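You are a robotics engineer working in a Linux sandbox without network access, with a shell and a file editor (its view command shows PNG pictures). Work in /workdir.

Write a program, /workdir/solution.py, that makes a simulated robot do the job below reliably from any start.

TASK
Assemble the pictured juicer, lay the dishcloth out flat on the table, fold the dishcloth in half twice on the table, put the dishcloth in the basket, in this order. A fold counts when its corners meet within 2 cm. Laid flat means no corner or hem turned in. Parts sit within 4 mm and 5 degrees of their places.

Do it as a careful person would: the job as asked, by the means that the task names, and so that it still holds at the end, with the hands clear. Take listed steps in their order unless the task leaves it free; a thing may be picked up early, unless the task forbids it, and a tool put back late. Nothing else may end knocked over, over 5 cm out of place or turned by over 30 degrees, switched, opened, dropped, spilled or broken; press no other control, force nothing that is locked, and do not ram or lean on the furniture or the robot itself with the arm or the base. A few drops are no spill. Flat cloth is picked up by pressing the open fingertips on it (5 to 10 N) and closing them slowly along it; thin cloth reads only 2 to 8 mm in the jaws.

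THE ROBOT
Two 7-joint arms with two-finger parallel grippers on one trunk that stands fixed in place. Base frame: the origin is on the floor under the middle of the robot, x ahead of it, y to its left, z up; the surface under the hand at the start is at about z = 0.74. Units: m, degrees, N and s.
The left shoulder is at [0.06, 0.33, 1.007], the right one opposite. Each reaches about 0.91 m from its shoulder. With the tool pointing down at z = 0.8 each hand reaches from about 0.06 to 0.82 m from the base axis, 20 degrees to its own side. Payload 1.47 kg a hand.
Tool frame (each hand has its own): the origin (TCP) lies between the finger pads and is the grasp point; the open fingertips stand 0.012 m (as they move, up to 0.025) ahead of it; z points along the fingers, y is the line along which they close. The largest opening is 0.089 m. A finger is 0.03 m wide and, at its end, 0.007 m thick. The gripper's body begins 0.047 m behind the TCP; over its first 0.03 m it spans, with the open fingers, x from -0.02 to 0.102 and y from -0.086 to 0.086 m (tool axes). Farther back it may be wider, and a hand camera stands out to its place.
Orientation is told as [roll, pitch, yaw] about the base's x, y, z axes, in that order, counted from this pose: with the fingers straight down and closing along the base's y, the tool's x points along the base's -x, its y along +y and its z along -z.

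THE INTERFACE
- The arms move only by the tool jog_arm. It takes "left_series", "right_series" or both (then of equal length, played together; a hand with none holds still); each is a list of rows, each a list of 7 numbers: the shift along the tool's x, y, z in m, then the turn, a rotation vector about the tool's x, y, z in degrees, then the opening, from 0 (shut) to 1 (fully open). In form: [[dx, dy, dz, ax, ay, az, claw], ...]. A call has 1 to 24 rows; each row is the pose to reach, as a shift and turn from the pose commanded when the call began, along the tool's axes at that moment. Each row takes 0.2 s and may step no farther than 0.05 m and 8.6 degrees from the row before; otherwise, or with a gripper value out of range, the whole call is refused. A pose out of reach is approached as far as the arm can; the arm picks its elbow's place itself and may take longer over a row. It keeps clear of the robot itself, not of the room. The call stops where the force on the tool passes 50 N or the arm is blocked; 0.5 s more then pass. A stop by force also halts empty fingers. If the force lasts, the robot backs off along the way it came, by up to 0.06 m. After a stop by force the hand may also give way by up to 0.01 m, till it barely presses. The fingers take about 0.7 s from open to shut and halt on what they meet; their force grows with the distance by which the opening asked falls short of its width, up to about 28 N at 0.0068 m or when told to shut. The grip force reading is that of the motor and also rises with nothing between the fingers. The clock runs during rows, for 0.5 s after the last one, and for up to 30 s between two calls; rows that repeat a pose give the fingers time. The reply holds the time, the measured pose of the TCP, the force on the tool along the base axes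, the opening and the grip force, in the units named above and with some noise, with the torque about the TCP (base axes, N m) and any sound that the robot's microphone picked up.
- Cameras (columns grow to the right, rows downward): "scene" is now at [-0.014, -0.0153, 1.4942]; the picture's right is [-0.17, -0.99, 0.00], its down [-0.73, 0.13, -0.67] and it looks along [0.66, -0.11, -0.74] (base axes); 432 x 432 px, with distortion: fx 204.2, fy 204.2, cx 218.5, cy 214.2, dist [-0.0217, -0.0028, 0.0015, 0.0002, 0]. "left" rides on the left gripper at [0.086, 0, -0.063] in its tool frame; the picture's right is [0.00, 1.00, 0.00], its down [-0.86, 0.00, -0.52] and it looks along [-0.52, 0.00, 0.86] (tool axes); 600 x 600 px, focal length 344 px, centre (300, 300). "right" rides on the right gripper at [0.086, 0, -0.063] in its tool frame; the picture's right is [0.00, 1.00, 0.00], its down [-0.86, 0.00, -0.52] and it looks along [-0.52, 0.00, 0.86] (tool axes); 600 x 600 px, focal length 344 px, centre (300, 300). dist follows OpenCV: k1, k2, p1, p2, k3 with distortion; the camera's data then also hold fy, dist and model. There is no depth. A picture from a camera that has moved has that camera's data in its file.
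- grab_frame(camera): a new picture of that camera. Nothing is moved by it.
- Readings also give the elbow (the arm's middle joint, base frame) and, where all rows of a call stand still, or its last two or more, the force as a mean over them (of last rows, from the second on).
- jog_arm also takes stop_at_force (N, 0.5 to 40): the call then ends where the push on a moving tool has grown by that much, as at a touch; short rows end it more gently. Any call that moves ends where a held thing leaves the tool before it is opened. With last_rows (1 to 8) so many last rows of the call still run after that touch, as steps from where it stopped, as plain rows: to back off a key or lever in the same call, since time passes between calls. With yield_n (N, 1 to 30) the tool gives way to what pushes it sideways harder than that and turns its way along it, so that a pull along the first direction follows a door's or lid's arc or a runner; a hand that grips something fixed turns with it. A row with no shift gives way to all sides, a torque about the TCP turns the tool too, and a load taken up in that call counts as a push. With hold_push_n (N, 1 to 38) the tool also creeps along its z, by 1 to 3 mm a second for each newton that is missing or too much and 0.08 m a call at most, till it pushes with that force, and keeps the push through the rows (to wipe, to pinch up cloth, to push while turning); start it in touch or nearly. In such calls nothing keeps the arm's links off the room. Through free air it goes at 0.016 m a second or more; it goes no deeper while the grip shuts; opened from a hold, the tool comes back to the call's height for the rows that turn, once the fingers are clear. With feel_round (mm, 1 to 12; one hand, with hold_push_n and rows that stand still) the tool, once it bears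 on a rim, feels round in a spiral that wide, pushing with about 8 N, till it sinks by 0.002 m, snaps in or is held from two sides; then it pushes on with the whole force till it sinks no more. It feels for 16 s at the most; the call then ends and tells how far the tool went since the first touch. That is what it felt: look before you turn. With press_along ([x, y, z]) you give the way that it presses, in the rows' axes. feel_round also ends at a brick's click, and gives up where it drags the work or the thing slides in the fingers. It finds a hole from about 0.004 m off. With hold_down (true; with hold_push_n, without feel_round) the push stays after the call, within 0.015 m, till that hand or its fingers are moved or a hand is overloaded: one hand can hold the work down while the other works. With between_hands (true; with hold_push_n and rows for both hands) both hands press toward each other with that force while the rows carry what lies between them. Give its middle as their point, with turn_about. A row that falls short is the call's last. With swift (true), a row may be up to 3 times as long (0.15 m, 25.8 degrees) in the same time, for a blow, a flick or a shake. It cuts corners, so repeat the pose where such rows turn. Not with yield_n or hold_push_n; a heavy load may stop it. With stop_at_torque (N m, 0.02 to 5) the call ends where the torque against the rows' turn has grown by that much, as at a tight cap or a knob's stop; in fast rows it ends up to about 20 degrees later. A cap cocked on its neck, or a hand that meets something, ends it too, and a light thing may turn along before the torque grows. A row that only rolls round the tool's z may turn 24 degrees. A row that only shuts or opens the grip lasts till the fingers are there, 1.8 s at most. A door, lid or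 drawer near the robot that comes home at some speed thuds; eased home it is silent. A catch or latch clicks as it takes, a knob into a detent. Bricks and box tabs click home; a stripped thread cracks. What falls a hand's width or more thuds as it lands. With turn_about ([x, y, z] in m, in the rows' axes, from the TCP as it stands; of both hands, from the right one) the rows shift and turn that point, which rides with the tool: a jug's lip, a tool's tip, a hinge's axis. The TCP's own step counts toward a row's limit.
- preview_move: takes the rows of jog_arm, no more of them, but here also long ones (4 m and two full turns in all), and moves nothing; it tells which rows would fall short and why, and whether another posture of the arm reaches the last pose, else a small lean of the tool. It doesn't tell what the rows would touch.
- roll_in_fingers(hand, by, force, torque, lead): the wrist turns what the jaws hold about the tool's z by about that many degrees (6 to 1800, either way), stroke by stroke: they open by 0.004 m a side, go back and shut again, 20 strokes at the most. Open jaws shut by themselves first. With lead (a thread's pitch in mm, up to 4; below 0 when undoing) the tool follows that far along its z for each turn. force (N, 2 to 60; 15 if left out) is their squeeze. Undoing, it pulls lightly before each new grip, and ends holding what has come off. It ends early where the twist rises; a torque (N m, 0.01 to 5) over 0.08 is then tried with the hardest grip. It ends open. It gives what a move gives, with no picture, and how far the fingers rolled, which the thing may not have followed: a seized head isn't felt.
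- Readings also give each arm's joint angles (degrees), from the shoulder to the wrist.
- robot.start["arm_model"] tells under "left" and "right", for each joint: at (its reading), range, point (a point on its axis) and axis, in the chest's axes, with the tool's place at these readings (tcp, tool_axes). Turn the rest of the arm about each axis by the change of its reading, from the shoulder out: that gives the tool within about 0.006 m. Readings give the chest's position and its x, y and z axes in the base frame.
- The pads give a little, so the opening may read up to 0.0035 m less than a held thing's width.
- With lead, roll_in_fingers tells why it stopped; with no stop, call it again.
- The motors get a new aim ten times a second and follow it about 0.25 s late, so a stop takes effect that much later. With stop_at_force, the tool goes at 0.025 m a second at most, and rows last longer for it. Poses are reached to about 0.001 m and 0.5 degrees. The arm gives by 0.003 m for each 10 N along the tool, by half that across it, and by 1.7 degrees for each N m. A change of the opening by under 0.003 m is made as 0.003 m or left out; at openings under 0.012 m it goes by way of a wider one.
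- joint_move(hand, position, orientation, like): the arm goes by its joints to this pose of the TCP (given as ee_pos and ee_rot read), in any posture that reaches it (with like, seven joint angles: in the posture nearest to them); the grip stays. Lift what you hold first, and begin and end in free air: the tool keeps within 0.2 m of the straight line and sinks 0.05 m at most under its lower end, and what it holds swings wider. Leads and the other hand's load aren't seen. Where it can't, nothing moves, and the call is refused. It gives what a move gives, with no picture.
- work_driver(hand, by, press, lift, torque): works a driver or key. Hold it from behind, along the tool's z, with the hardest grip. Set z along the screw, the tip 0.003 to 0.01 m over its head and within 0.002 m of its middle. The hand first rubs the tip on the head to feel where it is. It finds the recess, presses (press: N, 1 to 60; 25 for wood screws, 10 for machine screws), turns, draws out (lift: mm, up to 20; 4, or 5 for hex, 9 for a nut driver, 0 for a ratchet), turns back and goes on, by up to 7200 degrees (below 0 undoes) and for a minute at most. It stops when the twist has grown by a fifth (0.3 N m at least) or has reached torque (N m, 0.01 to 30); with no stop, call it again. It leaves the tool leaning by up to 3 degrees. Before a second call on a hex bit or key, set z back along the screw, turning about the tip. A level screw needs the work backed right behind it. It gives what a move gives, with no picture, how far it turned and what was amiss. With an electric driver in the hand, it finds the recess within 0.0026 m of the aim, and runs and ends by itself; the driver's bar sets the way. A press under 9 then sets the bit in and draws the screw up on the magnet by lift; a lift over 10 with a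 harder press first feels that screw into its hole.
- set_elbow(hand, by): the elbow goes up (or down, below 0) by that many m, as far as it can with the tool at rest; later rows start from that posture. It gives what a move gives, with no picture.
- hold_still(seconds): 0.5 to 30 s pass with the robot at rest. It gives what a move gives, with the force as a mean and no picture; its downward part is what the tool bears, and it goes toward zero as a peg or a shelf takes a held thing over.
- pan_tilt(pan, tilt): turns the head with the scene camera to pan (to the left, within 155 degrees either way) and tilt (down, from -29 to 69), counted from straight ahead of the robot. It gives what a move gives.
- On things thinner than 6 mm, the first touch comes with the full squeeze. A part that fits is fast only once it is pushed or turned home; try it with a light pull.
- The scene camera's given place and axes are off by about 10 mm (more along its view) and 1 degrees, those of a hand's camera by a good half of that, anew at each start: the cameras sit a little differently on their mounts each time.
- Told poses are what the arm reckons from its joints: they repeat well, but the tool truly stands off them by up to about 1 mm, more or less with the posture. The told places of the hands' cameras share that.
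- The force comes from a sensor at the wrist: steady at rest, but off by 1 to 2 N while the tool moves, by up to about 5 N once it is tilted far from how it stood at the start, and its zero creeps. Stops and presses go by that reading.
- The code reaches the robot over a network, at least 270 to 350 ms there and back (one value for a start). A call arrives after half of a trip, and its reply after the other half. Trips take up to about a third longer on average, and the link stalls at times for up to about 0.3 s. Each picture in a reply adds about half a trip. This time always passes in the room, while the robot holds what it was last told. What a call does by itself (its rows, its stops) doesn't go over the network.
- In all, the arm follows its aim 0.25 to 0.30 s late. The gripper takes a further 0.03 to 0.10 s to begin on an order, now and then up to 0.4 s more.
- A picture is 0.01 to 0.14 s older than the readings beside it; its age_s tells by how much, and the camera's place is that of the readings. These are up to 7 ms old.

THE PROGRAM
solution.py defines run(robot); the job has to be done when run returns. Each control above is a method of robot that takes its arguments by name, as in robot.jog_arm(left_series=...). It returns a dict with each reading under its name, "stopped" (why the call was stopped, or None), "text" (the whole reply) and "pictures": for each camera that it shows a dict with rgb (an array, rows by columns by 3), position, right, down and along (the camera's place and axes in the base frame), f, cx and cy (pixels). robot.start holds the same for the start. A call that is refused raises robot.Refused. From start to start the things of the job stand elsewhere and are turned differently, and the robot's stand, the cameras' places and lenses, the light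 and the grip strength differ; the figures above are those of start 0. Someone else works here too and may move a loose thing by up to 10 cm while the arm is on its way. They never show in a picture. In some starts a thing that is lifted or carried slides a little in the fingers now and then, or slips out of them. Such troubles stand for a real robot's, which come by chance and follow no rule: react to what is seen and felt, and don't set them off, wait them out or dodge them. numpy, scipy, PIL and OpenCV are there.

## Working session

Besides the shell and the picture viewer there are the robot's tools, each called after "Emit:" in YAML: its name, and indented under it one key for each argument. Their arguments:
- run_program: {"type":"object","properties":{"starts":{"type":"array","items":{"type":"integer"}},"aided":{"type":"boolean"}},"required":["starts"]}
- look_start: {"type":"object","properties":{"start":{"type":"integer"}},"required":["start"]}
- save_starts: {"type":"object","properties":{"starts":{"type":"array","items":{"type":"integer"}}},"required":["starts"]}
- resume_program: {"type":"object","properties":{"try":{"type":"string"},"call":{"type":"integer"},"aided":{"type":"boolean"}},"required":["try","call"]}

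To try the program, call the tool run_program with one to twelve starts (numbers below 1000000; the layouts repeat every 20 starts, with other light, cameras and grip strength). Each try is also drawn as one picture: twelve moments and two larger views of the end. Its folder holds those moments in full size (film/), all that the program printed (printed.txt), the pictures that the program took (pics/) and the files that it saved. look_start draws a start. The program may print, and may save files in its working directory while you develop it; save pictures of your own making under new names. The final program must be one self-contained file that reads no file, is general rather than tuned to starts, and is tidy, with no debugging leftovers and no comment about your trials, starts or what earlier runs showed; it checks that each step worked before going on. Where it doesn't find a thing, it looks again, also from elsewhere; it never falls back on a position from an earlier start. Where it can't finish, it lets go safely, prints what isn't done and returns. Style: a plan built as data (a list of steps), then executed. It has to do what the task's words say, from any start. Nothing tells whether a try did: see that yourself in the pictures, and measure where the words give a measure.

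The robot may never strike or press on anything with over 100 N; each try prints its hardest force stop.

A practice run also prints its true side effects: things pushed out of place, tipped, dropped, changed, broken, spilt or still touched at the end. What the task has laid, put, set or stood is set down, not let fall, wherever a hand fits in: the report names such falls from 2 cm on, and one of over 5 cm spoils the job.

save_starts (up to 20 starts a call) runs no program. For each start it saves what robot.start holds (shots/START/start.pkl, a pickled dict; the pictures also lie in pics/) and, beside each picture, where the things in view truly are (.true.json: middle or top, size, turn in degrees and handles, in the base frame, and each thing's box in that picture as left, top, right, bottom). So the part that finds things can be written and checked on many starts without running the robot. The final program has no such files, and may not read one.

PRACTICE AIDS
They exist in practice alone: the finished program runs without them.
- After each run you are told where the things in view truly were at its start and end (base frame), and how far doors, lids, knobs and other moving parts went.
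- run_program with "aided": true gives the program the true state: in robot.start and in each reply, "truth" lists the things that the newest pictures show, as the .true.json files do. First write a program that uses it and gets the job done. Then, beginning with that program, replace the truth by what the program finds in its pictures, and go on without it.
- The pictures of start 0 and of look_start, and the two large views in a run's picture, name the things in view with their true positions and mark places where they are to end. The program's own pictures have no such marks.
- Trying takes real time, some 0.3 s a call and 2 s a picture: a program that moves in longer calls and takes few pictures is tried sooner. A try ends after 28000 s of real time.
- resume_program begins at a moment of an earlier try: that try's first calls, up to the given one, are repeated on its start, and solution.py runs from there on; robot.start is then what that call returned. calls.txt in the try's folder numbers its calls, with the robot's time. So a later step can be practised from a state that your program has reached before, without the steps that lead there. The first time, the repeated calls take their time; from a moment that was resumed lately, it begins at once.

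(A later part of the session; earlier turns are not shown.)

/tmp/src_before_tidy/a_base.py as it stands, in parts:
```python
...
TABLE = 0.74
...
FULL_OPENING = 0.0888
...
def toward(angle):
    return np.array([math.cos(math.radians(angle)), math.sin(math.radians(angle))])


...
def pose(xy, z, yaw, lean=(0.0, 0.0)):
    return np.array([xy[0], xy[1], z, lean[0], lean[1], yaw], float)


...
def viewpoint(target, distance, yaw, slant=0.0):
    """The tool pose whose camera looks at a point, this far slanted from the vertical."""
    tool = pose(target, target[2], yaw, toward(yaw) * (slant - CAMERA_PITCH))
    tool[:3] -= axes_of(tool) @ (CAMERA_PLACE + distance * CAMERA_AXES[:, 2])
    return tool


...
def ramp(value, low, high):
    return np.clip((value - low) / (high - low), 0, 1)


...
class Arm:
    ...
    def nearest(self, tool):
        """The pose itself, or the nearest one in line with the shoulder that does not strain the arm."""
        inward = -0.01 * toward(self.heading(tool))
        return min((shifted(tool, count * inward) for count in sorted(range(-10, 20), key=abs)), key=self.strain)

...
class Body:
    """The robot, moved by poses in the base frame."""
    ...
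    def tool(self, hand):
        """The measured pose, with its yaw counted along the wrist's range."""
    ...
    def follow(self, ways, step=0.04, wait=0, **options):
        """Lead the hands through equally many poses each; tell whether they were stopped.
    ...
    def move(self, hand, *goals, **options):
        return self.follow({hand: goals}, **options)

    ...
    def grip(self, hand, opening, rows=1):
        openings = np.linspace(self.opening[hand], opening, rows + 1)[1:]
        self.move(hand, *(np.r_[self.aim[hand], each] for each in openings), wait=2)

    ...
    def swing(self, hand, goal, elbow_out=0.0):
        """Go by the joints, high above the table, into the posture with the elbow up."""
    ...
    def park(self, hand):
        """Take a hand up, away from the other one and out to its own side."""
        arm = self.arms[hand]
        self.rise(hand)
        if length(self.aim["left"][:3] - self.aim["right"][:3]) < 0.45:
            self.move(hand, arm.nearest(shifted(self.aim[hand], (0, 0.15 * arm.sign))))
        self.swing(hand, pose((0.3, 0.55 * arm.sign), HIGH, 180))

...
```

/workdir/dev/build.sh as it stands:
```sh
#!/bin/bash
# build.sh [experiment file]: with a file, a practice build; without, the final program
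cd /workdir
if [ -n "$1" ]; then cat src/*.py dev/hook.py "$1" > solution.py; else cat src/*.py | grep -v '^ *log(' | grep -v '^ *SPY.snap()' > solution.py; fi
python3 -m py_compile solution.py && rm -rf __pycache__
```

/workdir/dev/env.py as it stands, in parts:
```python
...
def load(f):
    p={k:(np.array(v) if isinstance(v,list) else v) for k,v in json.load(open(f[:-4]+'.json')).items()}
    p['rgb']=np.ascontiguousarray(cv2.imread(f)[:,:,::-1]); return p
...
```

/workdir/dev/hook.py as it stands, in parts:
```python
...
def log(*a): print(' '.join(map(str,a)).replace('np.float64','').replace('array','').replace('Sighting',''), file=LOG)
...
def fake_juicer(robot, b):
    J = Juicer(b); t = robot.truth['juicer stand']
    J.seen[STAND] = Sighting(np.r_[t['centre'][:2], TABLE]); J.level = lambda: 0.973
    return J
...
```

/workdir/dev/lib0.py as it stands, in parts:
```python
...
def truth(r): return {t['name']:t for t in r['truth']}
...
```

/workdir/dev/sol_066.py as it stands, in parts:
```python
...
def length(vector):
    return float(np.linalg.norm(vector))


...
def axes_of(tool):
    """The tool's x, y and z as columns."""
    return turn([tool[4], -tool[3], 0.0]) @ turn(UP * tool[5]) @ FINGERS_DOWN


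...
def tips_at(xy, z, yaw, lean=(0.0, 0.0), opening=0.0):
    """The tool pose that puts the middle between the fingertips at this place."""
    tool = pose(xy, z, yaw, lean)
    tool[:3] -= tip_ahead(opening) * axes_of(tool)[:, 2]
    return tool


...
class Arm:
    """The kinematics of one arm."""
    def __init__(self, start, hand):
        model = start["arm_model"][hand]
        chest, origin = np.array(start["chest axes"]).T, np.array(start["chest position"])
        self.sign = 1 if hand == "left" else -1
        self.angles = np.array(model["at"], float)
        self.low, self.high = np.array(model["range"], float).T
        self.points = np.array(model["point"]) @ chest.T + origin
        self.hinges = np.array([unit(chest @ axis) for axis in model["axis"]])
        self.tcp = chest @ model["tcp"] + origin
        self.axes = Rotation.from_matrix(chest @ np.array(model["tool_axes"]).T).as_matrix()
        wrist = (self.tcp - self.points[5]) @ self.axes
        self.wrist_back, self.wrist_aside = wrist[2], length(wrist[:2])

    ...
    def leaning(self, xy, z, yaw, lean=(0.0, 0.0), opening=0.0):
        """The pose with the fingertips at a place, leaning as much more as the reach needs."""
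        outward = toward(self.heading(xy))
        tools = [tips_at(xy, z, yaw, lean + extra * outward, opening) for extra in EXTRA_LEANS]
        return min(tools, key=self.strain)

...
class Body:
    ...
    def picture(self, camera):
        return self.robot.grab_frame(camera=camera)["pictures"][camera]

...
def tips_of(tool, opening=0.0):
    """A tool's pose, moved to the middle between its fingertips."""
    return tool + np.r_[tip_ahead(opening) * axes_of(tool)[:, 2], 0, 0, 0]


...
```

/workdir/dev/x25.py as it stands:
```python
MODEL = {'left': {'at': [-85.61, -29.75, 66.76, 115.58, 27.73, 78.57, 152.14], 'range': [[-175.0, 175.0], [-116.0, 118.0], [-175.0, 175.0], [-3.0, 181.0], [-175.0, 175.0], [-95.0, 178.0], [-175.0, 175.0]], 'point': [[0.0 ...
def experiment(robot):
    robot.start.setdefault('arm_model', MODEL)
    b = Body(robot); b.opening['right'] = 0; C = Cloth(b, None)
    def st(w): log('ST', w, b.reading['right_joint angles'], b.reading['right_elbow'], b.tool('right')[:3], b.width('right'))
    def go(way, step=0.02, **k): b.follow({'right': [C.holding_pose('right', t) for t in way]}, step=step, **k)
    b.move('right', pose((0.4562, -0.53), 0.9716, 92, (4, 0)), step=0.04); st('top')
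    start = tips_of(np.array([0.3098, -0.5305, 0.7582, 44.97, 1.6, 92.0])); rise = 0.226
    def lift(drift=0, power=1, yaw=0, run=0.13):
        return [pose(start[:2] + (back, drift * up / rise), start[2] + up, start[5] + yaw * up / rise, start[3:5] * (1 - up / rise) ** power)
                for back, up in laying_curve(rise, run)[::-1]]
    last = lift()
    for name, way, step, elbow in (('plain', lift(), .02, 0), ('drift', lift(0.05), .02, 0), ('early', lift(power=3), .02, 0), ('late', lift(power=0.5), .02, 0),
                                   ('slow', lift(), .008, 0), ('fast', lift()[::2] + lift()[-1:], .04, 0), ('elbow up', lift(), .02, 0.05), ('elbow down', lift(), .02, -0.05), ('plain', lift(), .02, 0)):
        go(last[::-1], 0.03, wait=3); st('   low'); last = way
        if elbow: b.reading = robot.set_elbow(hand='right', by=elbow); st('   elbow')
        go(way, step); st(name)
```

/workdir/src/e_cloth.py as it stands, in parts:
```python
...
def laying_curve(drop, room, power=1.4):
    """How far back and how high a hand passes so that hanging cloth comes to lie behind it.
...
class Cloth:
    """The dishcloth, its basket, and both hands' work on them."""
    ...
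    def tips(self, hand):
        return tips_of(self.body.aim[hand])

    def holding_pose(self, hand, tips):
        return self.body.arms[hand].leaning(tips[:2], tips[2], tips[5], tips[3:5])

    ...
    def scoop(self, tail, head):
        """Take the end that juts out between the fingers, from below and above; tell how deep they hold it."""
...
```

```bash
cd /workdir && cp dev/sol_066.py solution.py; r=$(ls -d runs/073*); grep -E "^ST|Trouble|Error|STOP|OOR|wall|jut" $r/log.txt | cut -c1-200
```

```text
ST     [108.2, -35.6, -111.3, 90.3, 146.3, -73.3, -91.2] [0.1639, -0.4912, 1.2341] [ 0.4556 -0.5306  0.9714] 0.0048
ST top [108.2, -35.6, -111.3, 90.3, 146.3, -73.3, -91.2] [0.1639, -0.4912, 1.2341] [ 0.4556 -0.5306  0.9714] 0.0048
ST     [99.0, -32.3, -121.2, 126.9, 137.3, -39.0, -84.8] [0.133, -0.5, 1.2402] [ 0.3567 -0.5296  0.7785] 0.0048
ST     [93.3, -29.8, -118.6, 131.4, 137.9, -36.9, -86.7] [0.116, -0.495, 1.2491] [ 0.3309 -0.5299  0.7775] 0.0296
ST     [82.3, -24.9, -107.3, 128.1, 148.0, -44.6, -96.2] [0.0911, -0.4732, 1.2662] [ 0.3311 -0.5305  0.8381] 0.0296
ST packet True 19.0 0.33599999999999997 -0.6539999999999999
jut [ 0.5257 -0.535 ] [ 0.3258 -0.5525] [ 0.336  -0.5516] [ 0.336  -0.5516]
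ST ===== -0.5305 0.023 [8.2, -9.7, 5.0, 128.5, -29.7, 18.1, 38.2] [0.061, -0.3249, 1.305] [ 0.6095 -0.2027  1.0793] 0.0888
ST     [5.8, -45.2, -86.6, 177.2, 1.8, 2.4, 2.1] [-0.1401, -0.4028, 1.2161] [ 0.2963 -0.531   0.8097] 0.0861
ST     [39.1, -48.7, -103.1, 171.6, 10.0, -16.7, 0.2] [-0.085, -0.513, 1.1917] [ 0.3501 -0.5266  0.7797] 0.0861
ST     [31.1, -50.5, -109.1, 173.4, 5.7, -13.6, -7.6] [-0.118, -0.495, 1.1799] [ 0.3129 -0.5303  0.7606] 0.0063
ST     [-7.3, -7.6, -19.4, 124.7, -0.4, 59.1, 58.5] [0.068, -0.349, 1.304] [ 0.4584 -0.5291  0.9724] 0.0048
ST     [-7.4, -7.6, -19.4, 124.8, -0.4, 59.0, 58.5] [0.068, -0.349, 1.304] [ 0.4582 -0.5291  0.9721] 0.0048
ST packet True 26.0
jut [ 0.5286 -0.5261] [ 0.33   -0.5533] [ 0.336  -0.5525] [ 0.336  -0.5525]
ST ===== -0.5370 0.019 [6.5, -9.9, 6.6, 128.7, -28.7, 18.1, 37.4] [0.0601, -0.3239, 1.3049] [ 0.609  -0.2036  1.0789] 0.0888
ST     [7.1, -44.9, -87.3, 174.2, 2.9, 6.4, -0.8] [-0.1369, -0.407, 1.2159] [ 0.2969 -0.5392  0.8092] 0.0848
ST     [37.8, -47.7, -102.5, 169.7, 9.8, -11.5, -1.8] [-0.086, -0.5079, 1.196] [ 0.3507 -0.5318  0.7799] 0.0848
ST     [30.4, -49.4, -108.3, 171.1, 6.1, -8.0, -9.2] [-0.1159, -0.491, 1.1849] [ 0.3133 -0.5361  0.7603] 0.0067
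ST     [-2.1, -7.2, -25.2, 124.2, -0.8, 59.2, 55.3] [0.0691, -0.3531, 1.3038] [ 0.4589 -0.5346  0.972 ] 0.0048
ST     [-2.1, -7.2, -25.2, 124.2, -0.8, 59.1, 55.4] [0.0691, -0.3531, 1.3038] [ 0.4588 -0.5345  0.9718] 0.0048
ST packet True 31.8
jut [ 0.5256 -0.5192] [ 0.328 -0.555] [ 0.336  -0.5536] [ 0.336  -0.5536]
ST ===== -0.5305 0.028 [8.3, -9.4, 4.9, 128.3, -30.4, 18.1, 38.9] [0.0632, -0.325, 1.305] [ 0.611  -0.2019  1.0789] 0.0884
ST     [6.5, -44.9, -86.6, 174.0, 2.7, 9.0, -1.8] [-0.1368, -0.4051, 1.2172] [ 0.2974 -0.5327  0.8098] 0.0857
ST     [37.0, -47.4, -102.1, 170.0, 9.4, -9.3, -2.7] [-0.0869, -0.505, 1.1969] [ 0.3502 -0.5232  0.7795] 0.0857
ST     [29.7, -49.1, -108.0, 171.1, 5.7, -5.8, -10.4] [-0.117, -0.489, 1.1859] [ 0.3135 -0.5302  0.7604] 0.008
ST     [-2.5, -7.9, -23.9, 124.9, -1.0, 59.1, 53.9] [0.0661, -0.3519, 1.304] [ 0.4587 -0.5269  0.9718] 0.0071
ST     [-2.5, -7.9, -23.9, 124.9, -1.0, 59.0, 53.9] [0.0661, -0.3519, 1.304] [ 0.4586 -0.5269  0.9717] 0.0071
ST packet False 51.9
jut [ 0.5171 -0.5002] [ 0.3304 -0.5588] [ 0.336  -0.5571] [ 0.336 -0.54 ]
ST ===== -0.5220 0.018 [7.9, -9.6, 5.3, 128.3, -30.1, 18.3, 38.8] [0.0618, -0.325, 1.3051] [ 0.6103 -0.203   1.0796] 0.0888
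ST     [5.9, -44.9, -85.7, 181.4, 1.6, -5.6, 6.9] [-0.1382, -0.4031, 1.2168] [ 0.2966 -0.5222  0.81  ] 0.0848
ST     [42.7, -50.1, -103.8, 173.9, 11.9, -25.6, 3.6] [-0.077, -0.525, 1.1858] [ 0.3506 -0.5218  0.7802] 0.0848
ST     [33.6, -52.8, -110.7, 176.5, 6.3, -22.9, -4.9] [-0.116, -0.5059, 1.1699] [ 0.3128 -0.5218  0.7613] 0.0063
ST     [-14.9, -8.1, -11.2, 125.6, 0.2, 58.7, 64.0] [0.0669, -0.3419, 1.3041] [ 0.4583 -0.5222  0.9727] 0.0036
ST     [-14.9, -8.1, -11.2, 125.7, 0.2, 58.7, 64.0] [0.0669, -0.3419, 1.3041] [ 0.4583 -0.5221  0.9727] 0.0036
ST packet False 44.3
jut [ 0.5268 -0.533 ] [ 0.3257 -0.5412] [ 0.336  -0.5408] [ 0.336  -0.5408]
ST ===== -0.5500 -0.008 [8.0, -9.8, 5.0, 128.7, -29.4, 17.9, 37.8] [0.061, -0.3249, 1.3051] [ 0.6094 -0.2039  1.0789] 0.0888
ST     [8.3, -44.9, -88.4, 175.1, 2.5, 0.8, 3.2] [-0.136, -0.4108, 1.2161] [ 0.2962 -0.55    0.8095] 0.0853
ST     [39.7, -48.5, -104.1, 169.3, 10.0, -16.6, 1.6] [-0.0831, -0.515, 1.1919] [ 0.3509 -0.5486  0.7796] 0.0853
ST     [31.5, -50.8, -109.6, 171.2, 5.6, -13.4, -5.9] [-0.117, -0.4971, 1.1779] [ 0.3128 -0.5501  0.7605] 0.0063
ST     [-6.3, -5.7, -22.8, 122.9, 0.0, 59.2, 58.6] [0.076, -0.3521, 1.303] [ 0.4583 -0.549   0.9716] 0.004
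ST     [-6.3, -5.7, -22.8, 122.9, 0.0, 59.2, 58.6] [0.0769, -0.3519, 1.3029] [ 0.4583 -0.549   0.9716] 0.004
ST packet False 38.0
wall 584 sim 1332.7
```

```bash
cd /workdir && grep -B4 -A8 "^ST =====" runs/073_start181/log.txt | cut -c1-170 | head -50; ls runs/064_start181/pics | grep json | tr '\n' ' ' | cut -c1-1500; for n in 385 387 398 400; do cat runs/064_start181/pics/${n}_right.json; echo; done
```

```text
  #48 pic right
  #49 1020.1 joint 0  r [0.6095, -0.2027, 1.0793] [0.0, 46.1, -180.0] F[1.6, -0.2, 0.7] w0.0888   
  #50 pic right
basket 0.8494534492492676 Basket(centre=([ 0.742, -0.284]), yaw=-102)
ST ===== -0.5305 0.023 [8.2, -9.7, 5.0, 128.5, -29.7, 18.1, 38.2] [0.061, -0.3249, 1.305] [ 0.6095 -0.2027  1.0793] 0.0888
  #51 1025.5 jog_a 17  r [0.2963, -0.531, 0.8097] [-45.3, -0.1, 95.2] F[1.6, -0.7, 0.9] w0.0861   
ST     [5.8, -45.2, -86.6, 177.2, 1.8, 2.4, 2.1] [-0.1401, -0.4028, 1.2161] [ 0.2963 -0.531   0.8097] 0.0861
  #52 1029.3 jog_a 15  r [0.3501, -0.5266, 0.7797] [-45.0, 0.1, 95.0] F[1.4, -0.4, 0.7] w0.0861   
ST     [39.1, -48.7, -103.1, 171.6, 10.0, -16.7, 0.2] [-0.085, -0.513, 1.1917] [ 0.3501 -0.5266  0.7797] 0.0861
  #53 1032.8 jog_a 13  r [0.3129, -0.5303, 0.7606] [-45.5, 0.4, 95.1] F[3.55, -0.25, 7.43] w0.0063   
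ST     [31.1, -50.5, -109.1, 173.4, 5.7, -13.6, -7.6] [-0.118, -0.495, 1.1799] [ 0.3129 -0.5303  0.7606] 0.0063
scooped 0.0063 ('CLOTH', [[0.483, -0.466, 0.741], [0.492, -0.464, 0.748], [0.498, -0.465, 0.745], [0.492, -0.468, 0.743]], 0.25, 0.766)
  #54 1038.4 jog_a 24  r [0.4584, -0.5291, 0.9724] [-4.0, -0.1, 95.0] F[0.6, -0.5, -0.3] w0.0048   
--
  #78 pic right
  #79 1086.2 joint 0  r [0.609, -0.2036, 1.0789] [0.1, 46.0, -179.9] F[1.8, 0.0, 0.8] w0.0888   
  #80 pic right
basket 0.8518272638320923 Basket(centre=([ 0.744, -0.282]), yaw=-102)
ST ===== -0.5370 0.019 [6.5, -9.9, 6.6, 128.7, -28.7, 18.1, 37.4] [0.0601, -0.3239, 1.3049] [ 0.609  -0.2036  1.0789] 0.0888
  #81 1091.7 jog_a 17  r [0.2969, -0.5392, 0.8092] [-45.2, 0.0, 98.1] F[1.6, -0.3, 0.7] w0.0848   
ST     [7.1, -44.9, -87.3, 174.2, 2.9, 6.4, -0.8] [-0.1369, -0.407, 1.2159] [ 0.2969 -0.5392  0.8092] 0.0848
  #82 1095.6 jog_a 15  r [0.3507, -0.5318, 0.7799] [-44.9, 0.2, 98.0] F[1.7, -0.4, 0.4] w0.0848   
ST     [37.8, -47.7, -102.5, 169.7, 9.8, -11.5, -1.8] [-0.086, -0.5079, 1.196] [ 0.3507 -0.5318  0.7799] 0.0848
  #83 1099.0 jog_a 13  r [0.3133, -0.5361, 0.7603] [-45.4, 0.0, 98.0] F[3.44, 0.0, 6.91] w0.0067   
ST     [30.4, -49.4, -108.3, 171.1, 6.1, -8.0, -9.2] [-0.1159, -0.491, 1.1849] [ 0.3133 -0.5361  0.7603] 0.0067
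scooped 0.0067 ('CLOTH', [[0.48, -0.457, 0.741], [0.497, -0.47, 0.751], [0.497, -0.464, 0.743], [0.487, -0.461, 0.745]], 0.26, 0.766)
  #84 1104.7 jog_a 24  r [0.4589, -0.5346, 0.972] [-4.0, -0.1, 97.9] F[0.6, -0.5, -0.1] w0.0048   
--
  #108 pic right
  #109 1151.8 joint 0  r [0.611, -0.2019, 1.0789] [0.2, 46.2, -179.9] F[1.8, -0.5, 0.8] w0.0884   
  #110 pic right
basket 0.8569085001945496 Basket(centre=([ 0.743, -0.283]), yaw=-102)
ST ===== -0.5305 0.028 [8.3, -9.4, 4.9, 128.3, -30.4, 18.1, 38.9] [0.0632, -0.325, 1.305] [ 0.611  -0.2019  1.0789] 0.0884
  #111 1157.4 jog_a 17  r [0.2974, -0.5327, 0.8098] [-45.2, -0.3, 100.4] F[1.6, -0.7, 1.1] w0.0857   
ST     [6.5, -44.9, -86.6, 174.0, 2.7, 9.0, -1.8] [-0.1368, -0.4051, 1.2172] [ 0.2974 -0.5327  0.8098] 0.0857
  #112 1161.2 jog_a 15  r [0.3502, -0.5232, 0.7795] [-44.9, -0.1, 100.3] F[1.6, -0.5, 0.3] w0.0857   
ST     [37.0, -47.4, -102.1, 170.0, 9.4, -9.3, -2.7] [-0.0869, -0.505, 1.1969] [ 0.3502 -0.5232  0.7795] 0.0857
  #113 1164.7 jog_a 13  r [0.3135, -0.5302, 0.7604] [-45.6, -0.1, 100.2] F[3.38, -0.36, 6.79] w0.008   
ST     [29.7, -49.1, -108.0, 171.1, 5.7, -5.8, -10.4] [-0.117, -0.489, 1.1859] [ 0.3135 -0.5302  0.7604] 0.008
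scooped 0.008 ('CLOTH', [[0.467, -0.451, 0.741], [0.491, -0.461, 0.75], [0.491, -0.457, 0.741], [0.479, -0.455, 0.743]], 0.26, 0.768)
  #114 1170.4 jog_a 24  r [0.4587, -0.5269, 0.9718] [-4.1, 0.1, 100.3] F[0.6, -0.7, -0.5] w0.0071   
--
  #138 pic right
  #139 1217.8 joint 0  r [0.6103, -0.203, 1.0796] [0.1, 46.2, 179.8] F[1.4, -0.9, 0.3] w0.0888   
  #140 pic right
basket 0.8486711382865906 Basket(centre=([ 0.742, -0.284]), yaw=-102)
ST ===== -0.5220 0.018 [7.9, -9.6, 5.3, 128.3, -30.1, 18.3, 38.8] [0.0618, -0.325, 1.3051] [ 0.6103 -0.203   1.0796] 0.0888
  #141 1223.4 jog_a 17  r [0.2966, -0.5222, 0.81] [-45.2, 0.0, 90.0] F[1.6, -0.2, 0.6] w0.0848   
ST     [5.9, -44.9, -85.7, 181.4, 1.6, -5.6, 6.9] [-0.1382, -0.4031, 1.2168] [ 0.2966 -0.5222  0.81  ] 0.0848
  #142 1227.2 jog_a 15  r [0.3506, -0.5218, 0.7802] [-45.0, 0.0, 89.9] F[1.5, -0.5, 0.6] w0.0848   
000_left.json 000_right.json 000_scene.json 007_left.json 010_left.json 012_left.json 015_left.json 017_left.json 020_left.json 024_left.json 027_left.json 029_left.json 032_left.json 034_left.json 051_left.json 053_left.json 056_left.json 071_left.json 073_left.json 077_left.json 090_left.json 093_left.json 095_left.json 114_left.json 117_left.json 119_left.json 136_left.json 138_left.json 141_left.json 155_left.json 157_left.json 159_left.json 176_left.json 181_right.json 183_right.json 185_right.json 187_right.json 189_right.json 193_right.json 195_right.json 198_right.json 200_right.json 202_right.json 206_right.json 208_right.json 211_right.json 213_right.json 224_right.json 226_right.json 230_right.json 238_left.json 258_right.json 260_right.json 263_right.json 265_right.json 267_right.json 274_left.json 293_right.json 295_right.json 299_right.json 301_right.json 309_right.json 311_right.json 314_right.json 320_left.json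 348_right.json 350_right.json 353_right.json 355_right.json 357_right.json 359_left.json 373_right.json 375_right.json 377_right.json 386_right.json 388_right.json 390_right.json 399_right.json 401_right.json 404_right.json 406_right.json 408_right.json 424_right.json 426_right.json 428_right.json 436_right.json 438_right.json 450_right.json 452_right.json 468_right.json 470_right.json 473_right.json 475_right.json 478_right.json 480_right.json 492_right.json 494_right.json 496_right.json 512_right.json 514_right.json 517_right.json 519_right.json 521_r



cat: runs/064_start181/pics/385_right.json: No such file or directory
cat: runs/064_start181/pics/387_right.json: No such file or directory
cat: runs/064_start181/pics/398_right.json: No such file or directory
cat: runs/064_start181/pics/400_right.json: No such file or directory
```

```bash
cd /workdir && for n in 390 399 401 404 406 408; do cat runs/064_start181/pics/${n}_right.json | cut -c1-170; echo; done; grep -n grab runs/064_start181/calls.txt | awk '{print $1}' | tail -n +60 | head -20 | tr '\n' ' '
cat > dev/x27.py <<'EOF'
def experiment(robot):
    b = Body(robot); J = fake_juicer(robot, b); C = Cloth(b, J); b.park('left')
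    C.holds = lambda h: True; C.edge, C.end = 0.334, -0.656
    def st(w): log('ST', w, b.reading['right_joint angles'], b.reading['right_elbow'], b.tool('right')[:3])
    f = b.note_end; on = []
    def ne(*a):
        f(*a)
        if on: st('   ')
    b.note_end = ne
    n = int(robot.truth['juicer stand']['centre'][0] < 0.47)
    cases = ((0.334, -0.5305, 2, 0.742, -0.284), (0.336, -0.537, 3, 0.742, -0.284), (0.335, -0.533, 1, 0.746, -0.288), (0.335, -0.526, 2, 0.738, -0.28))
    for k, (C.edge, y, a, bx, by) in enumerate(cases):
        on.clear()
        b.grip('right', FULL_OPENING)
        for shift, slant in (((0, -0.08), -10), ((0, 0.08), -15)):
            b.swing('right', b.arms['right'].nearest(viewpoint(np.r_[np.array([bx, by]) + shift, TABLE], 0.46, 180, slant)))
        on.append(1); st('===== %s' % ((C.edge, y, a),))
        head = np.array([C.edge - 0.027, y]); tail = head + 0.2 * toward(a)
        if not n: b.swing('right', pose(head + (0.15, 0), TABLE + 0.23, a + 90))
        C.scoop(tail, head)
        start, rise = C.tips("right"), 0.226
        lifting = [pose(start[:2] + (back, 0), start[2] + up, start[5], start[3:5] * (1 - up / rise))
                   for back, up in laying_curve(rise, 0.13)[::-1]]
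        b.follow({'right': [C.holding_pose('right', t) for t in lifting]}, step=0.02)
EOF
dev/build.sh dev/x27.py
```

```text
{"position": [0.6074, -0.4741, 0.9103], "right": [-0.6774, -0.7355, -0.0013], "down": [-0.6297, 0.5791, 0.5177], "along": [-0.3801, 0.3516, -0.8555], "f": 343.8, "cx": 30

{"position": [0.4917, -0.544, 1.1853], "right": [0.001, -1.0, -0.0016], "down": [-0.9666, -0.0013, 0.2562], "along": [-0.2562, 0.0012, -0.9666], "f": 343.8, "cx": 300.0, 

{"position": [0.6099, -0.3854, 1.1346], "right": [-0.0028, -1.0, -0.0001], "down": [-0.8555, 0.0023, 0.5177], "along": [-0.5177, 0.0015, -0.8555], "f": 343.8, "cx": 300.0

{"position": [0.5436, -0.6209, 1.1844], "right": [0.0039, -1.0, -0.001], "down": [-0.9646, -0.0041, 0.2638], "along": [-0.2638, -0.0, -0.9646], "f": 343.8, "cx": 300.0, "

{"position": [0.6612, -0.4618, 1.1358], "right": [-0.0034, -1.0, 0.0004], "down": [-0.8597, 0.0032, 0.5108], "along": [-0.5108, 0.0014, -0.8597], "f": 343.8, "cx": 300.0,

{"position": [0.4251, -0.6303, 0.9106], "right": [-0.9998, -0.0176, 0.0021], "down": [-0.0139, 0.8562, 0.5166], "along": [-0.0108, 0.5165, -0.8562], "f": 343.8, "cx": 300

267:267 269:269 275:275 301:301 303:303 306:306 308:308 310:310 312:312 325:325 327:327 329:329 337:337 339:339 341:341 349:349 351:351 354:354 356:356 358:358 
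```

Emit:
run_program:
  starts: [181,216]
  aided: true

```text
start 181: the program ran to its end; ended at 113 s after 38 calls; force stops 0; side effects: none; picture: runs/074_start181/film.png
truly, at the start (base frame, m): juicer stand middle [0.458, 0.15, 0.754], turned 21.0 degrees; juice cup middle [0.63, 0.48, 0.781], turned 11.0 degrees; pip strainer middle [0.454, 0.47, 0.757], turned -89.0 degrees; pulp sieve middle [0.651, 0.135, 0.753], turned 15.0 degrees; lemon cone middle [0.52, 0.352, 0.771], turned -89.0 degrees; dust dome middle [0.637, 0.335, 0.778], turned -89.0 degrees; lime cone middle [0.461, 0.302, 0.761], turned -89.0 degrees; dome grip middle [0.425, 0.366, 0.755], turned -89.0 degrees; dishcloth middle [0.515, -0.263, 0.755], its own corners [[0.676, -0.249, 0.741], [0.618, -0.372, 0.741], [0.367, -0.291, 0.741], [0.464, -0.093, 0.741]], 44% lying open; table top [0.735, 0.315, 0.74], turned 90.0 degrees; linen tray top [0.839, -0.284, 0.745], turned -103.0 degrees; draining tray middle [0.544, 0.404, 0.746], turned -89.0 degrees
truly, at the end (base frame, m): juicer stand middle [0.458, 0.15, 0.754], turned 21.0 degrees; juice cup middle [0.63, 0.48, 0.781], turned 11.0 degrees; pip strainer middle [0.454, 0.47, 0.757], turned -89.0 degrees; pulp sieve middle [0.651, 0.135, 0.753], turned 15.0 degrees; lemon cone middle [0.52, 0.352, 0.771], turned -89.0 degrees; dust dome middle [0.637, 0.335, 0.778], turned -89.0 degrees; lime cone middle [0.461, 0.302, 0.761], turned -89.0 degrees; dome grip middle [0.425, 0.366, 0.755], turned -89.0 degrees; dishcloth middle [0.515, -0.263, 0.755], its own corners [[0.676, -0.249, 0.741], [0.618, -0.372, 0.741], [0.367, -0.291, 0.741], [0.464, -0.093, 0.741]], 44% lying open; table top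 [0.735, 0.315, 0.74], turned 90.0 degrees; linen tray top [0.839, -0.284, 0.745], turned -103.0 degrees

start 216: the program ran to its end; ended at 118 s after 42 calls; force stops 0; side effects: none; picture: runs/074_start216/film.png
truly, at the start (base frame, m): juicer stand middle [0.491, 0.149, 0.754], turned -65.0 degrees; juice cup middle [0.602, 0.499, 0.781], turned 83.0 degrees; pip strainer middle [0.458, 0.508, 0.757], turned 8.0 degrees; pulp sieve middle [0.663, 0.125, 0.753], turned -31.0 degrees; lemon cone middle [0.517, 0.365, 0.771], turned -92.0 degrees; dust dome middle [0.634, 0.34, 0.778], turned -92.0 degrees; lime cone middle [0.456, 0.319, 0.761], turned -92.0 degrees; dome grip middle [0.423, 0.384, 0.755], turned -92.0 degrees; dishcloth middle [0.53, -0.284, 0.754], its own corners [[0.666, -0.26, 0.741], [0.625, -0.404, 0.741], [0.438, -0.269, 0.745], [0.462, -0.117, 0.741]], 41% lying open; table top [0.735, 0.315, 0.74], turned 90.0 degrees; linen tray top [0.838, -0.242, 0.745], turned -81.0 degrees; draining tray middle [0.544, 0.416, 0.746], turned -92.0 degrees
truly, at the end (base frame, m): juicer stand middle [0.491, 0.149, 0.754], turned -65.0 degrees; juice cup middle [0.602, 0.499, 0.781], turned 83.0 degrees; pip strainer middle [0.458, 0.508, 0.757], turned 8.0 degrees; pulp sieve middle [0.663, 0.125, 0.753], turned -31.0 degrees; lemon cone middle [0.517, 0.365, 0.771], turned -92.0 degrees; dust dome middle [0.634, 0.34, 0.778], turned -92.0 degrees; lime cone middle [0.456, 0.319, 0.761], turned -92.0 degrees; dome grip middle [0.423, 0.384, 0.755], turned -92.0 degrees; dishcloth middle [0.53, -0.284, 0.754], its own corners [[0.666, -0.26, 0.741], [0.625, -0.404, 0.741], [0.438, -0.269, 0.745], [0.462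, -0.117, 0.741]], 41% lying open; table top [0.735, 0.315, 0.74], turned 90.0 degrees; linen tray top [0.838, -0.242, 0.745], turned -81.0 degrees
```

```bash
cd /workdir && cp dev/sol_066.py solution.py; for r in runs/074*; do echo $r; grep -E "^ST|Trouble|Error|STOP|OOR|wall|jut|REFUSED" $r/log.txt | cut -c1-200; done
```

```text
runs/074_start181
ST ===== (0.334, -0.5305, 2) [6.8, -9.9, 6.3, 128.7, -29.8, 18.1, 38.5] [0.06, -0.3241, 1.3049] [ 0.6087 -0.2035  1.0792]
ST     [5.7, -45.0, -86.3, 179.0, 2.0, -1.5, 4.2] [-0.1378, -0.402, 1.217] [ 0.295 -0.53   0.809]
ST     [40.1, -49.0, -103.3, 172.5, 11.1, -20.6, 1.8] [-0.0819, -0.517, 1.1898] [ 0.3486 -0.5289  0.7798]
ST     [32.4, -51.0, -110.0, 174.6, 6.6, -18.0, -6.2] [-0.1149, -0.5001, 1.177] [ 0.3098 -0.53    0.7581]
ST     [-11.1, -7.7, -15.8, 125.1, -0.1, 58.9, 61.2] [0.0678, -0.346, 1.304] [ 0.4565 -0.5291  0.9713]
ST     [-11.1, -7.7, -15.9, 125.2, -0.1, 58.9, 61.2] [0.0678, -0.346, 1.304] [ 0.4561 -0.5293  0.9712]
ST ===== (0.336, -0.537, 3) [8.3, -9.9, 4.9, 128.7, -29.5, 18.2, 37.9] [0.0609, -0.325, 1.3049] [ 0.6087 -0.2038  1.0791]
ST     [6.8, -45.0, -87.1, 176.9, 2.4, 0.8, 3.1] [-0.138, -0.4059, 1.2159] [ 0.2961 -0.5378  0.8092]
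ST     [39.8, -48.7, -103.6, 170.9, 10.5, -17.8, 1.3] [-0.0829, -0.515, 1.191] [ 0.3506 -0.535   0.7793]
ST     [32.2, -50.5, -109.6, 173.0, 6.4, -15.0, -6.3] [-0.115, -0.4979, 1.1802] [ 0.3119 -0.5366  0.7583]
ST     [-8.3, -7.0, -19.3, 124.3, -0.1, 58.8, 59.5] [0.0711, -0.3489, 1.3041] [ 0.4587 -0.5357  0.9715]
ST     [-8.3, -7.0, -19.3, 124.4, 0.0, 58.8, 59.5] [0.0711, -0.3489, 1.3041] [ 0.4583 -0.5357  0.9714]
ST ===== (0.335, -0.533, 1) [7.9, -9.3, 4.6, 128.3, -29.1, 17.7, 37.2] [0.0639, -0.3249, 1.3049] [ 0.6131 -0.2079  1.079 ]
ST     [6.1, -45.0, -86.1, 178.8, 3.4, -2.2, 4.1] [-0.138, -0.4038, 1.217] [ 0.2954 -0.5336  0.8098]
ST     [40.8, -49.6, -103.4, 172.2, 12.2, -21.6, 1.7] [-0.0809, -0.5199, 1.1878] [ 0.3497 -0.5315  0.7794]
ST     [33.0, -51.6, -109.8, 174.3, 7.8, -18.8, -6.0] [-0.1151, -0.5019, 1.1749] [ 0.3113 -0.5328  0.7583]
ST     [-12.5, -7.2, -14.8, 124.7, 0.2, 58.8, 61.9] [0.0698, -0.3459, 1.304] [ 0.4581 -0.5321  0.9716]
ST     [-12.5, -7.3, -14.8, 124.8, 0.2, 58.8, 61.8] [0.0698, -0.3459, 1.304] [ 0.4576 -0.5323  0.9714]
ST ===== (0.335, -0.526, 2) [8.3, -10.4, 5.4, 129.0, -30.1, 18.7, 39.1] [0.058, -0.325, 1.3049] [ 0.6049 -0.2001  1.0789]
ST     [5.1, -45.2, -86.4, 179.7, 0.5, -1.7, 5.3] [-0.1399, -0.4001, 1.2158] [ 0.2954 -0.5262  0.8099]
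ST     [41.0, -49.6, -104.1, 173.0, 10.1, -21.9, 2.5] [-0.0809, -0.52, 1.187] [ 0.3495 -0.5241  0.779 ]
ST     [32.5, -51.3, -110.5, 175.2, 5.5, -18.6, -5.6] [-0.1158, -0.5008, 1.1759] [ 0.3104 -0.5257  0.7586]
ST     [-11.0, -7.9, -15.5, 125.4, -0.2, 58.8, 61.8] [0.067, -0.346, 1.3041] [ 0.4576 -0.5252  0.9717]
wall 76 sim 112.9
runs/074_start216
ST ===== (0.334, -0.5305, 2) [5.3, -9.9, 7.8, 128.8, -28.1, 17.9, 36.9] [0.0598, -0.3228, 1.305] [ 0.6089 -0.2038  1.0784]
ST     [-25.0, -4.6, -1.7, 121.6, 0.0, 62.9, 61.1] [0.086, -0.344, 1.3031] [ 0.458  -0.5299  0.9698]
ST     [6.9, -44.3, -75.4, 177.0, 36.4, -0.5, -18.4] [-0.1279, -0.4039, 1.2259] [ 0.295  -0.531   0.8095]
ST     [39.7, -56.4, -96.1, 170.0, 37.5, -22.4, -20.4] [-0.0969, -0.528, 1.165] [ 0.3491 -0.5298  0.78  ]
ST     [31.3, -56.8, -101.9, 172.6, 33.3, -18.8, -27.2] [-0.1279, -0.5039, 1.158] [ 0.31   -0.5309  0.7582]
ST     [-30.6, -7.6, 2.8, 125.3, 2.8, 58.7, 58.5] [0.073, -0.335, 1.304] [ 0.4564 -0.5297  0.972 ]
ST     [-30.6, -7.7, 2.8, 125.4, 2.8, 58.6, 58.5] [0.0721, -0.3341, 1.3041] [ 0.456 -0.53   0.972]
ST ===== (0.336, -0.537, 3) [6.4, -9.9, 6.6, 128.8, -28.8, 18.1, 37.6] [0.0599, -0.324, 1.3049] [ 0.6091 -0.2044  1.079 ]
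ST     [-24.8, -4.0, -2.8, 121.0, 0.0, 62.8, 59.5] [0.088, -0.3461, 1.3031] [ 0.4581 -0.5379  0.9702]
ST     [8.0, -42.9, -75.7, 174.8, 40.0, 2.0, -22.1] [-0.121, -0.4071, 1.23] [ 0.2965 -0.5379  0.8095]
ST     [39.7, -55.5, -95.3, 168.4, 41.1, -20.1, -23.8] [-0.0952, -0.5261, 1.1689] [ 0.3504 -0.5352  0.7803]
ST     [31.7, -55.8, -100.7, 170.7, 37.1, -16.4, -30.1] [-0.1238, -0.5041, 1.164] [ 0.3121 -0.5374  0.7584]
ST     [-26.5, -6.7, -1.9, 124.3, 2.4, 58.8, 57.4] [0.0749, -0.3402, 1.3041] [ 0.4583 -0.5364  0.9722]
ST     [-26.5, -6.7, -1.9, 124.4, 2.4, 58.7, 57.3] [0.0751, -0.3391, 1.304] [ 0.4579 -0.5365  0.9721]
ST ===== (0.335, -0.533, 1) [6.9, -9.4, 5.5, 128.3, -29.0, 17.8, 37.1] [0.0632, -0.325, 1.3049] [ 0.6131 -0.2086  1.0796]
ST     [-21.9, -4.7, -5.1, 121.6, -0.5, 62.6, 62.2] [0.084, -0.3451, 1.303] [ 0.4575 -0.5341  0.9707]
ST     [7.6, -45.0, -76.0, 177.0, 36.9, -1.7, -18.5] [-0.1301, -0.4069, 1.223] [ 0.2955 -0.533   0.8099]
ST     [40.2, -57.1, -96.3, 169.9, 37.5, -23.8, -20.1] [-0.0971, -0.5309, 1.1608] [ 0.3497 -0.5331  0.7802]
ST     [31.9, -57.9, -102.1, 172.6, 33.3, -20.7, -26.5] [-0.129, -0.508, 1.153] [ 0.3114 -0.533   0.7582]
ST     [-29.0, -7.0, 1.1, 124.6, 2.6, 58.9, 59.9] [0.0751, -0.337, 1.3039] [ 0.4582 -0.5326  0.9726]
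ST     [-29.0, -7.1, 1.0, 124.9, 2.6, 58.8, 59.8] [0.074, -0.3369, 1.304] [ 0.4571 -0.5327  0.9716]
ST ===== (0.335, -0.526, 2) [8.5, -10.5, 5.2, 129.1, -30.6, 18.8, 39.6] [0.058, -0.326, 1.3048] [ 0.6046 -0.2001  1.0792]
ST     [-23.7, -5.0, -2.2, 122.0, -0.3, 62.9, 62.1] [0.084, -0.343, 1.3028] [ 0.4587 -0.5248  0.9704]
ST     [6.6, -44.9, -76.6, 178.3, 30.2, -1.5, -13.6] [-0.131, -0.404, 1.223] [ 0.2961 -0.527   0.8094]
ST     [40.1, -56.2, -96.6, 171.0, 35.1, -23.4, -18.0] [-0.095, -0.5289, 1.165] [ 0.3492 -0.5249  0.7796]
ST     [31.6, -57.0, -102.6, 173.6, 30.6, -20.0, -25.1] [-0.1281, -0.5059, 1.157] [ 0.3107 -0.5265  0.7582]
ST     [-28.5, -7.7, 1.4, 125.4, 2.5, 58.7, 59.7] [0.0718, -0.3353, 1.304] [ 0.4579 -0.5257  0.9723]
wall 79 sim 118.0
```

```bash
cd /workdir && grep -A2 "^ST =====" runs/074_start181/log.txt | grep "#" | cut -c1-60; grep -B1 "^ST =====" runs/074_start181/log.txt | grep -v "ST ==" | head -0; grep "#" runs/074_start181/log.txt | cut -c1-40 | sed -n 5,20p
python3 - <<'EOF'
import sys,json,glob,re
src=open('/workdir/dev/sol_066.py').read(); exec(src); exec(open('/workdir/dev/x25.py').readline())
np.set_printoptions(precision=4,suppress=True,linewidth=200)
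st={'arm_model':MODEL,'chest axes':np.eye(3).tolist(),'chest position':[0,0,1.0072]}
arm=Arm(st,'right')
def span(tool):
    hand=(tool[:3]-arm.points[0])@axes_of(tool); return math.hypot(hand[2]-arm.wrist_back,length(hand[:2])-arm.wrist_aside)
for low in ([0.3098,-0.5305,0.7582,44.97,1.6,92.0],[0.3125,-0.5317,0.7622,46,1.6,92.0],[0.3125,-0.5317,0.7622,46,-1,89.0]):
    start=tips_of(np.array(low)); rise=0.226
    L=[pose(start[:2]+(back,0),start[2]+up,start[5],start[3:5]*(1-up/rise)) for back,up in laying_curve(rise,0.13)[::-1]]
    print([ (round(span(tips_at(t,t[2],t[5],t[3:5])),3), np.round(arm.leaning(t[:2],t[2],t[5],t[3:5])[3:5]-t[3:5]).tolist()) for t in L[:10]])
for run,last in (('064_start181',405),):
    calls=[l.split() for l in open(f'/workdir/runs/{run}/calls.txt') if re.match(r'\d',l)]
    grabs=[int(c[0]) for c in calls if c[-1]=='grab_frame']
    pics=sorted(p for p in glob.glob(f'/workdir/runs/{run}/pics/*.json') if not p.split('/')[-1].startswith('000'))
    print(len(grabs),len(pics))
    for g,p in zip(grabs,pics):
        if 365<g<420: d=json.load(open(p)); print(g,p.split('/')[-1],d['position'],d['right'],d['along'])
EOF
```

```text
  #8 19.8 jog_a 17  r [0.295, -0.53, 0.809] [-45.1, 0.0, 92.
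  #17 46.3 jog_a 17  r [0.2961, -0.5378, 0.8092] [-45.2, -0.
  #26 73.0 jog_a 17  r [0.2954, -0.5336, 0.8098] [-45.2, -0.
  #35 99.9 jog_a 17  r [0.2954, -0.5262, 0.8099] [-45.4, -0.
  #5 9.8 jog_a 3  r [0.4561, -0.0795, 1.
  #6 13.6 joint 0  r [0.639, -0.3646, 1.
  #7 15.5 joint 0  r [0.6087, -0.2035, 1
  #8 19.8 jog_a 17  r [0.295, -0.53, 0.8
  #9 23.6 jog_a 15  r [0.3486, -0.5289, 
  #10 27.1 jog_a 13  r [0.3098, -0.53, 0
  #11 32.7 jog_a 24  r [0.4565, -0.5291,
  #12 33.8 jog_a 1  r [0.4561, -0.5293, 
  #13 35.8 jog_a 3  r [0.4562, -0.5293, 
  #14 37.6 jog_a 5  r [0.4562, -0.5291, 
  #15 40.1 joint 0  r [0.6392, -0.3642, 
  #16 42.0 joint 0  r [0.6087, -0.2038, 
  #17 46.3 jog_a 17  r [0.2961, -0.5378,
  #18 50.1 jog_a 15  r [0.3506, -0.535, 
  #19 53.6 jog_a 13  r [0.3119, -0.5366,
  #20 59.3 jog_a 24  r [0.4587, -0.5357,
[(0.167, [0.0, 0.0]), (0.167, [0.0, 0.0]), (0.164, [0.0, 0.0]), (0.162, [0.0, 0.0]), (0.165, [0.0, 0.0]), (0.176, [0.0, 0.0]), (0.194, [0.0, 0.0]), (0.219, [0.0, 0.0]), (0.249, [0.0, 0.0]), (0.281, [0.0, 0.0])]
[(0.168, [0.0, 0.0]), (0.168, [0.0, 0.0]), (0.165, [0.0, 0.0]), (0.163, [0.0, 0.0]), (0.166, [0.0, 0.0]), (0.177, [0.0, 0.0]), (0.196, [0.0, 0.0]), (0.221, [0.0, 0.0]), (0.252, [0.0, 0.0]), (0.284, [0.0, 0.0])]
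[(0.162, [0.0, 0.0]), (0.162, [0.0, 0.0]), (0.159, [-2.0, 2.0]), (0.157, [-2.0, 2.0]), (0.16, [0.0, 0.0]), (0.171, [0.0, 0.0]), (0.191, [0.0, 0.0]), (0.218, [0.0, 0.0]), (0.249, [0.0, 0.0]), (0.282, [0.0, 0.0])]
175 175
373 424_right.json [0.6265, -0.6224, 1.1852] [-0.0035, -1.0, -0.0028] [-0.257, 0.0035, -0.9664]
375 426_right.json [0.7446, -0.4616, 1.1348] [0.0005, -1.0, -0.0022] [-0.5142, 0.0017, -0.8576]
377 428_right.json [0.614, -0.6285, 0.911] [-0.9993, -0.0378, 0.0008] [-0.0202, 0.5178, -0.8553]
385 436_right.json [0.8007, -0.3623, 1.1938] [-0.0035, -1.0, -0.0041] [0.1743, 0.0034, -0.9847]
387 438_right.json [0.7617, -0.2019, 1.1855] [-0.0002, -1.0, -0.0016] [0.2551, 0.0015, -0.9669]
398 450_right.json [0.8003, -0.3638, 1.1939] [-0.0016, -1.0, -0.0046] [0.1703, 0.0043, -0.9854]
400 452_right.json [0.7602, -0.2025, 1.1856] [-0.0055, -1.0, -0.0022] [0.2589, 0.0008, -0.966]
415 468_right.json [0.6359, -0.6227, 1.1854] [0.0011, -1.0, -0.0033] [-0.2603, 0.0029, -0.9655]
417 470_right.json [0.7523, -0.4635, 1.1346] [0.0006, -1.0, -0.0022] [-0.5167, 0.0016, -0.8562]
```

```bash
cd /workdir && cat > dev/x28.py <<'EOF'
def experiment(robot):
    b = Body(robot); J = fake_juicer(robot, b); C = Cloth(b, J); b.park('left')
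    C.holds = lambda h: True; C.edge, C.end = 0.334, -0.656
    rng = np.random.default_rng(int(robot.start['pictures']['scene']['rgb'].sum()))
    variants = list(rng.permutation(4)) + [0]
    for v in variants:
        y, a, off = rng.choice([-0.518, -0.524, -0.53]), rng.choice([-3, -1.5, 0]), rng.choice([0, 1, 1.5])
        b.grip('right', FULL_OPENING)
        bx = 0.742 if v == 1 else 0.839
        for shift, slant in (((0, -0.08), -10), ((0, 0.08), -15)):
            b.swing('right', b.arms['right'].nearest(viewpoint(np.r_[np.array([bx, -0.284]) + shift, TABLE], 0.46, 180, slant)))
        head = np.array([C.edge - 0.027, y]); tail = head + 0.2 * toward(a)
        try: C.scoop(tail, head)
        except Trouble as e: log('ST', v, y, a, 'trouble', e); continue
        if off: b.move('right', b.aim['right'] + off * np.array([0.0025, 0, 0.004, 1, 0, 0]))
        low = b.reading['right_joint angles']
        start, rise = C.tips("right"), 0.226
        lifting = [pose(start[:2] + (back, -0.02 * (v == 2) * ramp(up, 0, 0.05)), start[2] + up, start[5], start[3:5] * (1 - up / rise) ** (2 if v == 3 else 1))
                   for back, up in laying_curve(rise, 0.13)[::-1]]
        b.follow({'right': [C.holding_pose('right', t) for t in lifting]}, step=0.02)
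        log('ST', v, y, a, off, low, b.reading['right_joint angles'], 'FLIP' if b.reading['right_joint angles'][5] < 0 else '')
EOF
dev/build.sh dev/x28.py
```

```text
(no output)
```

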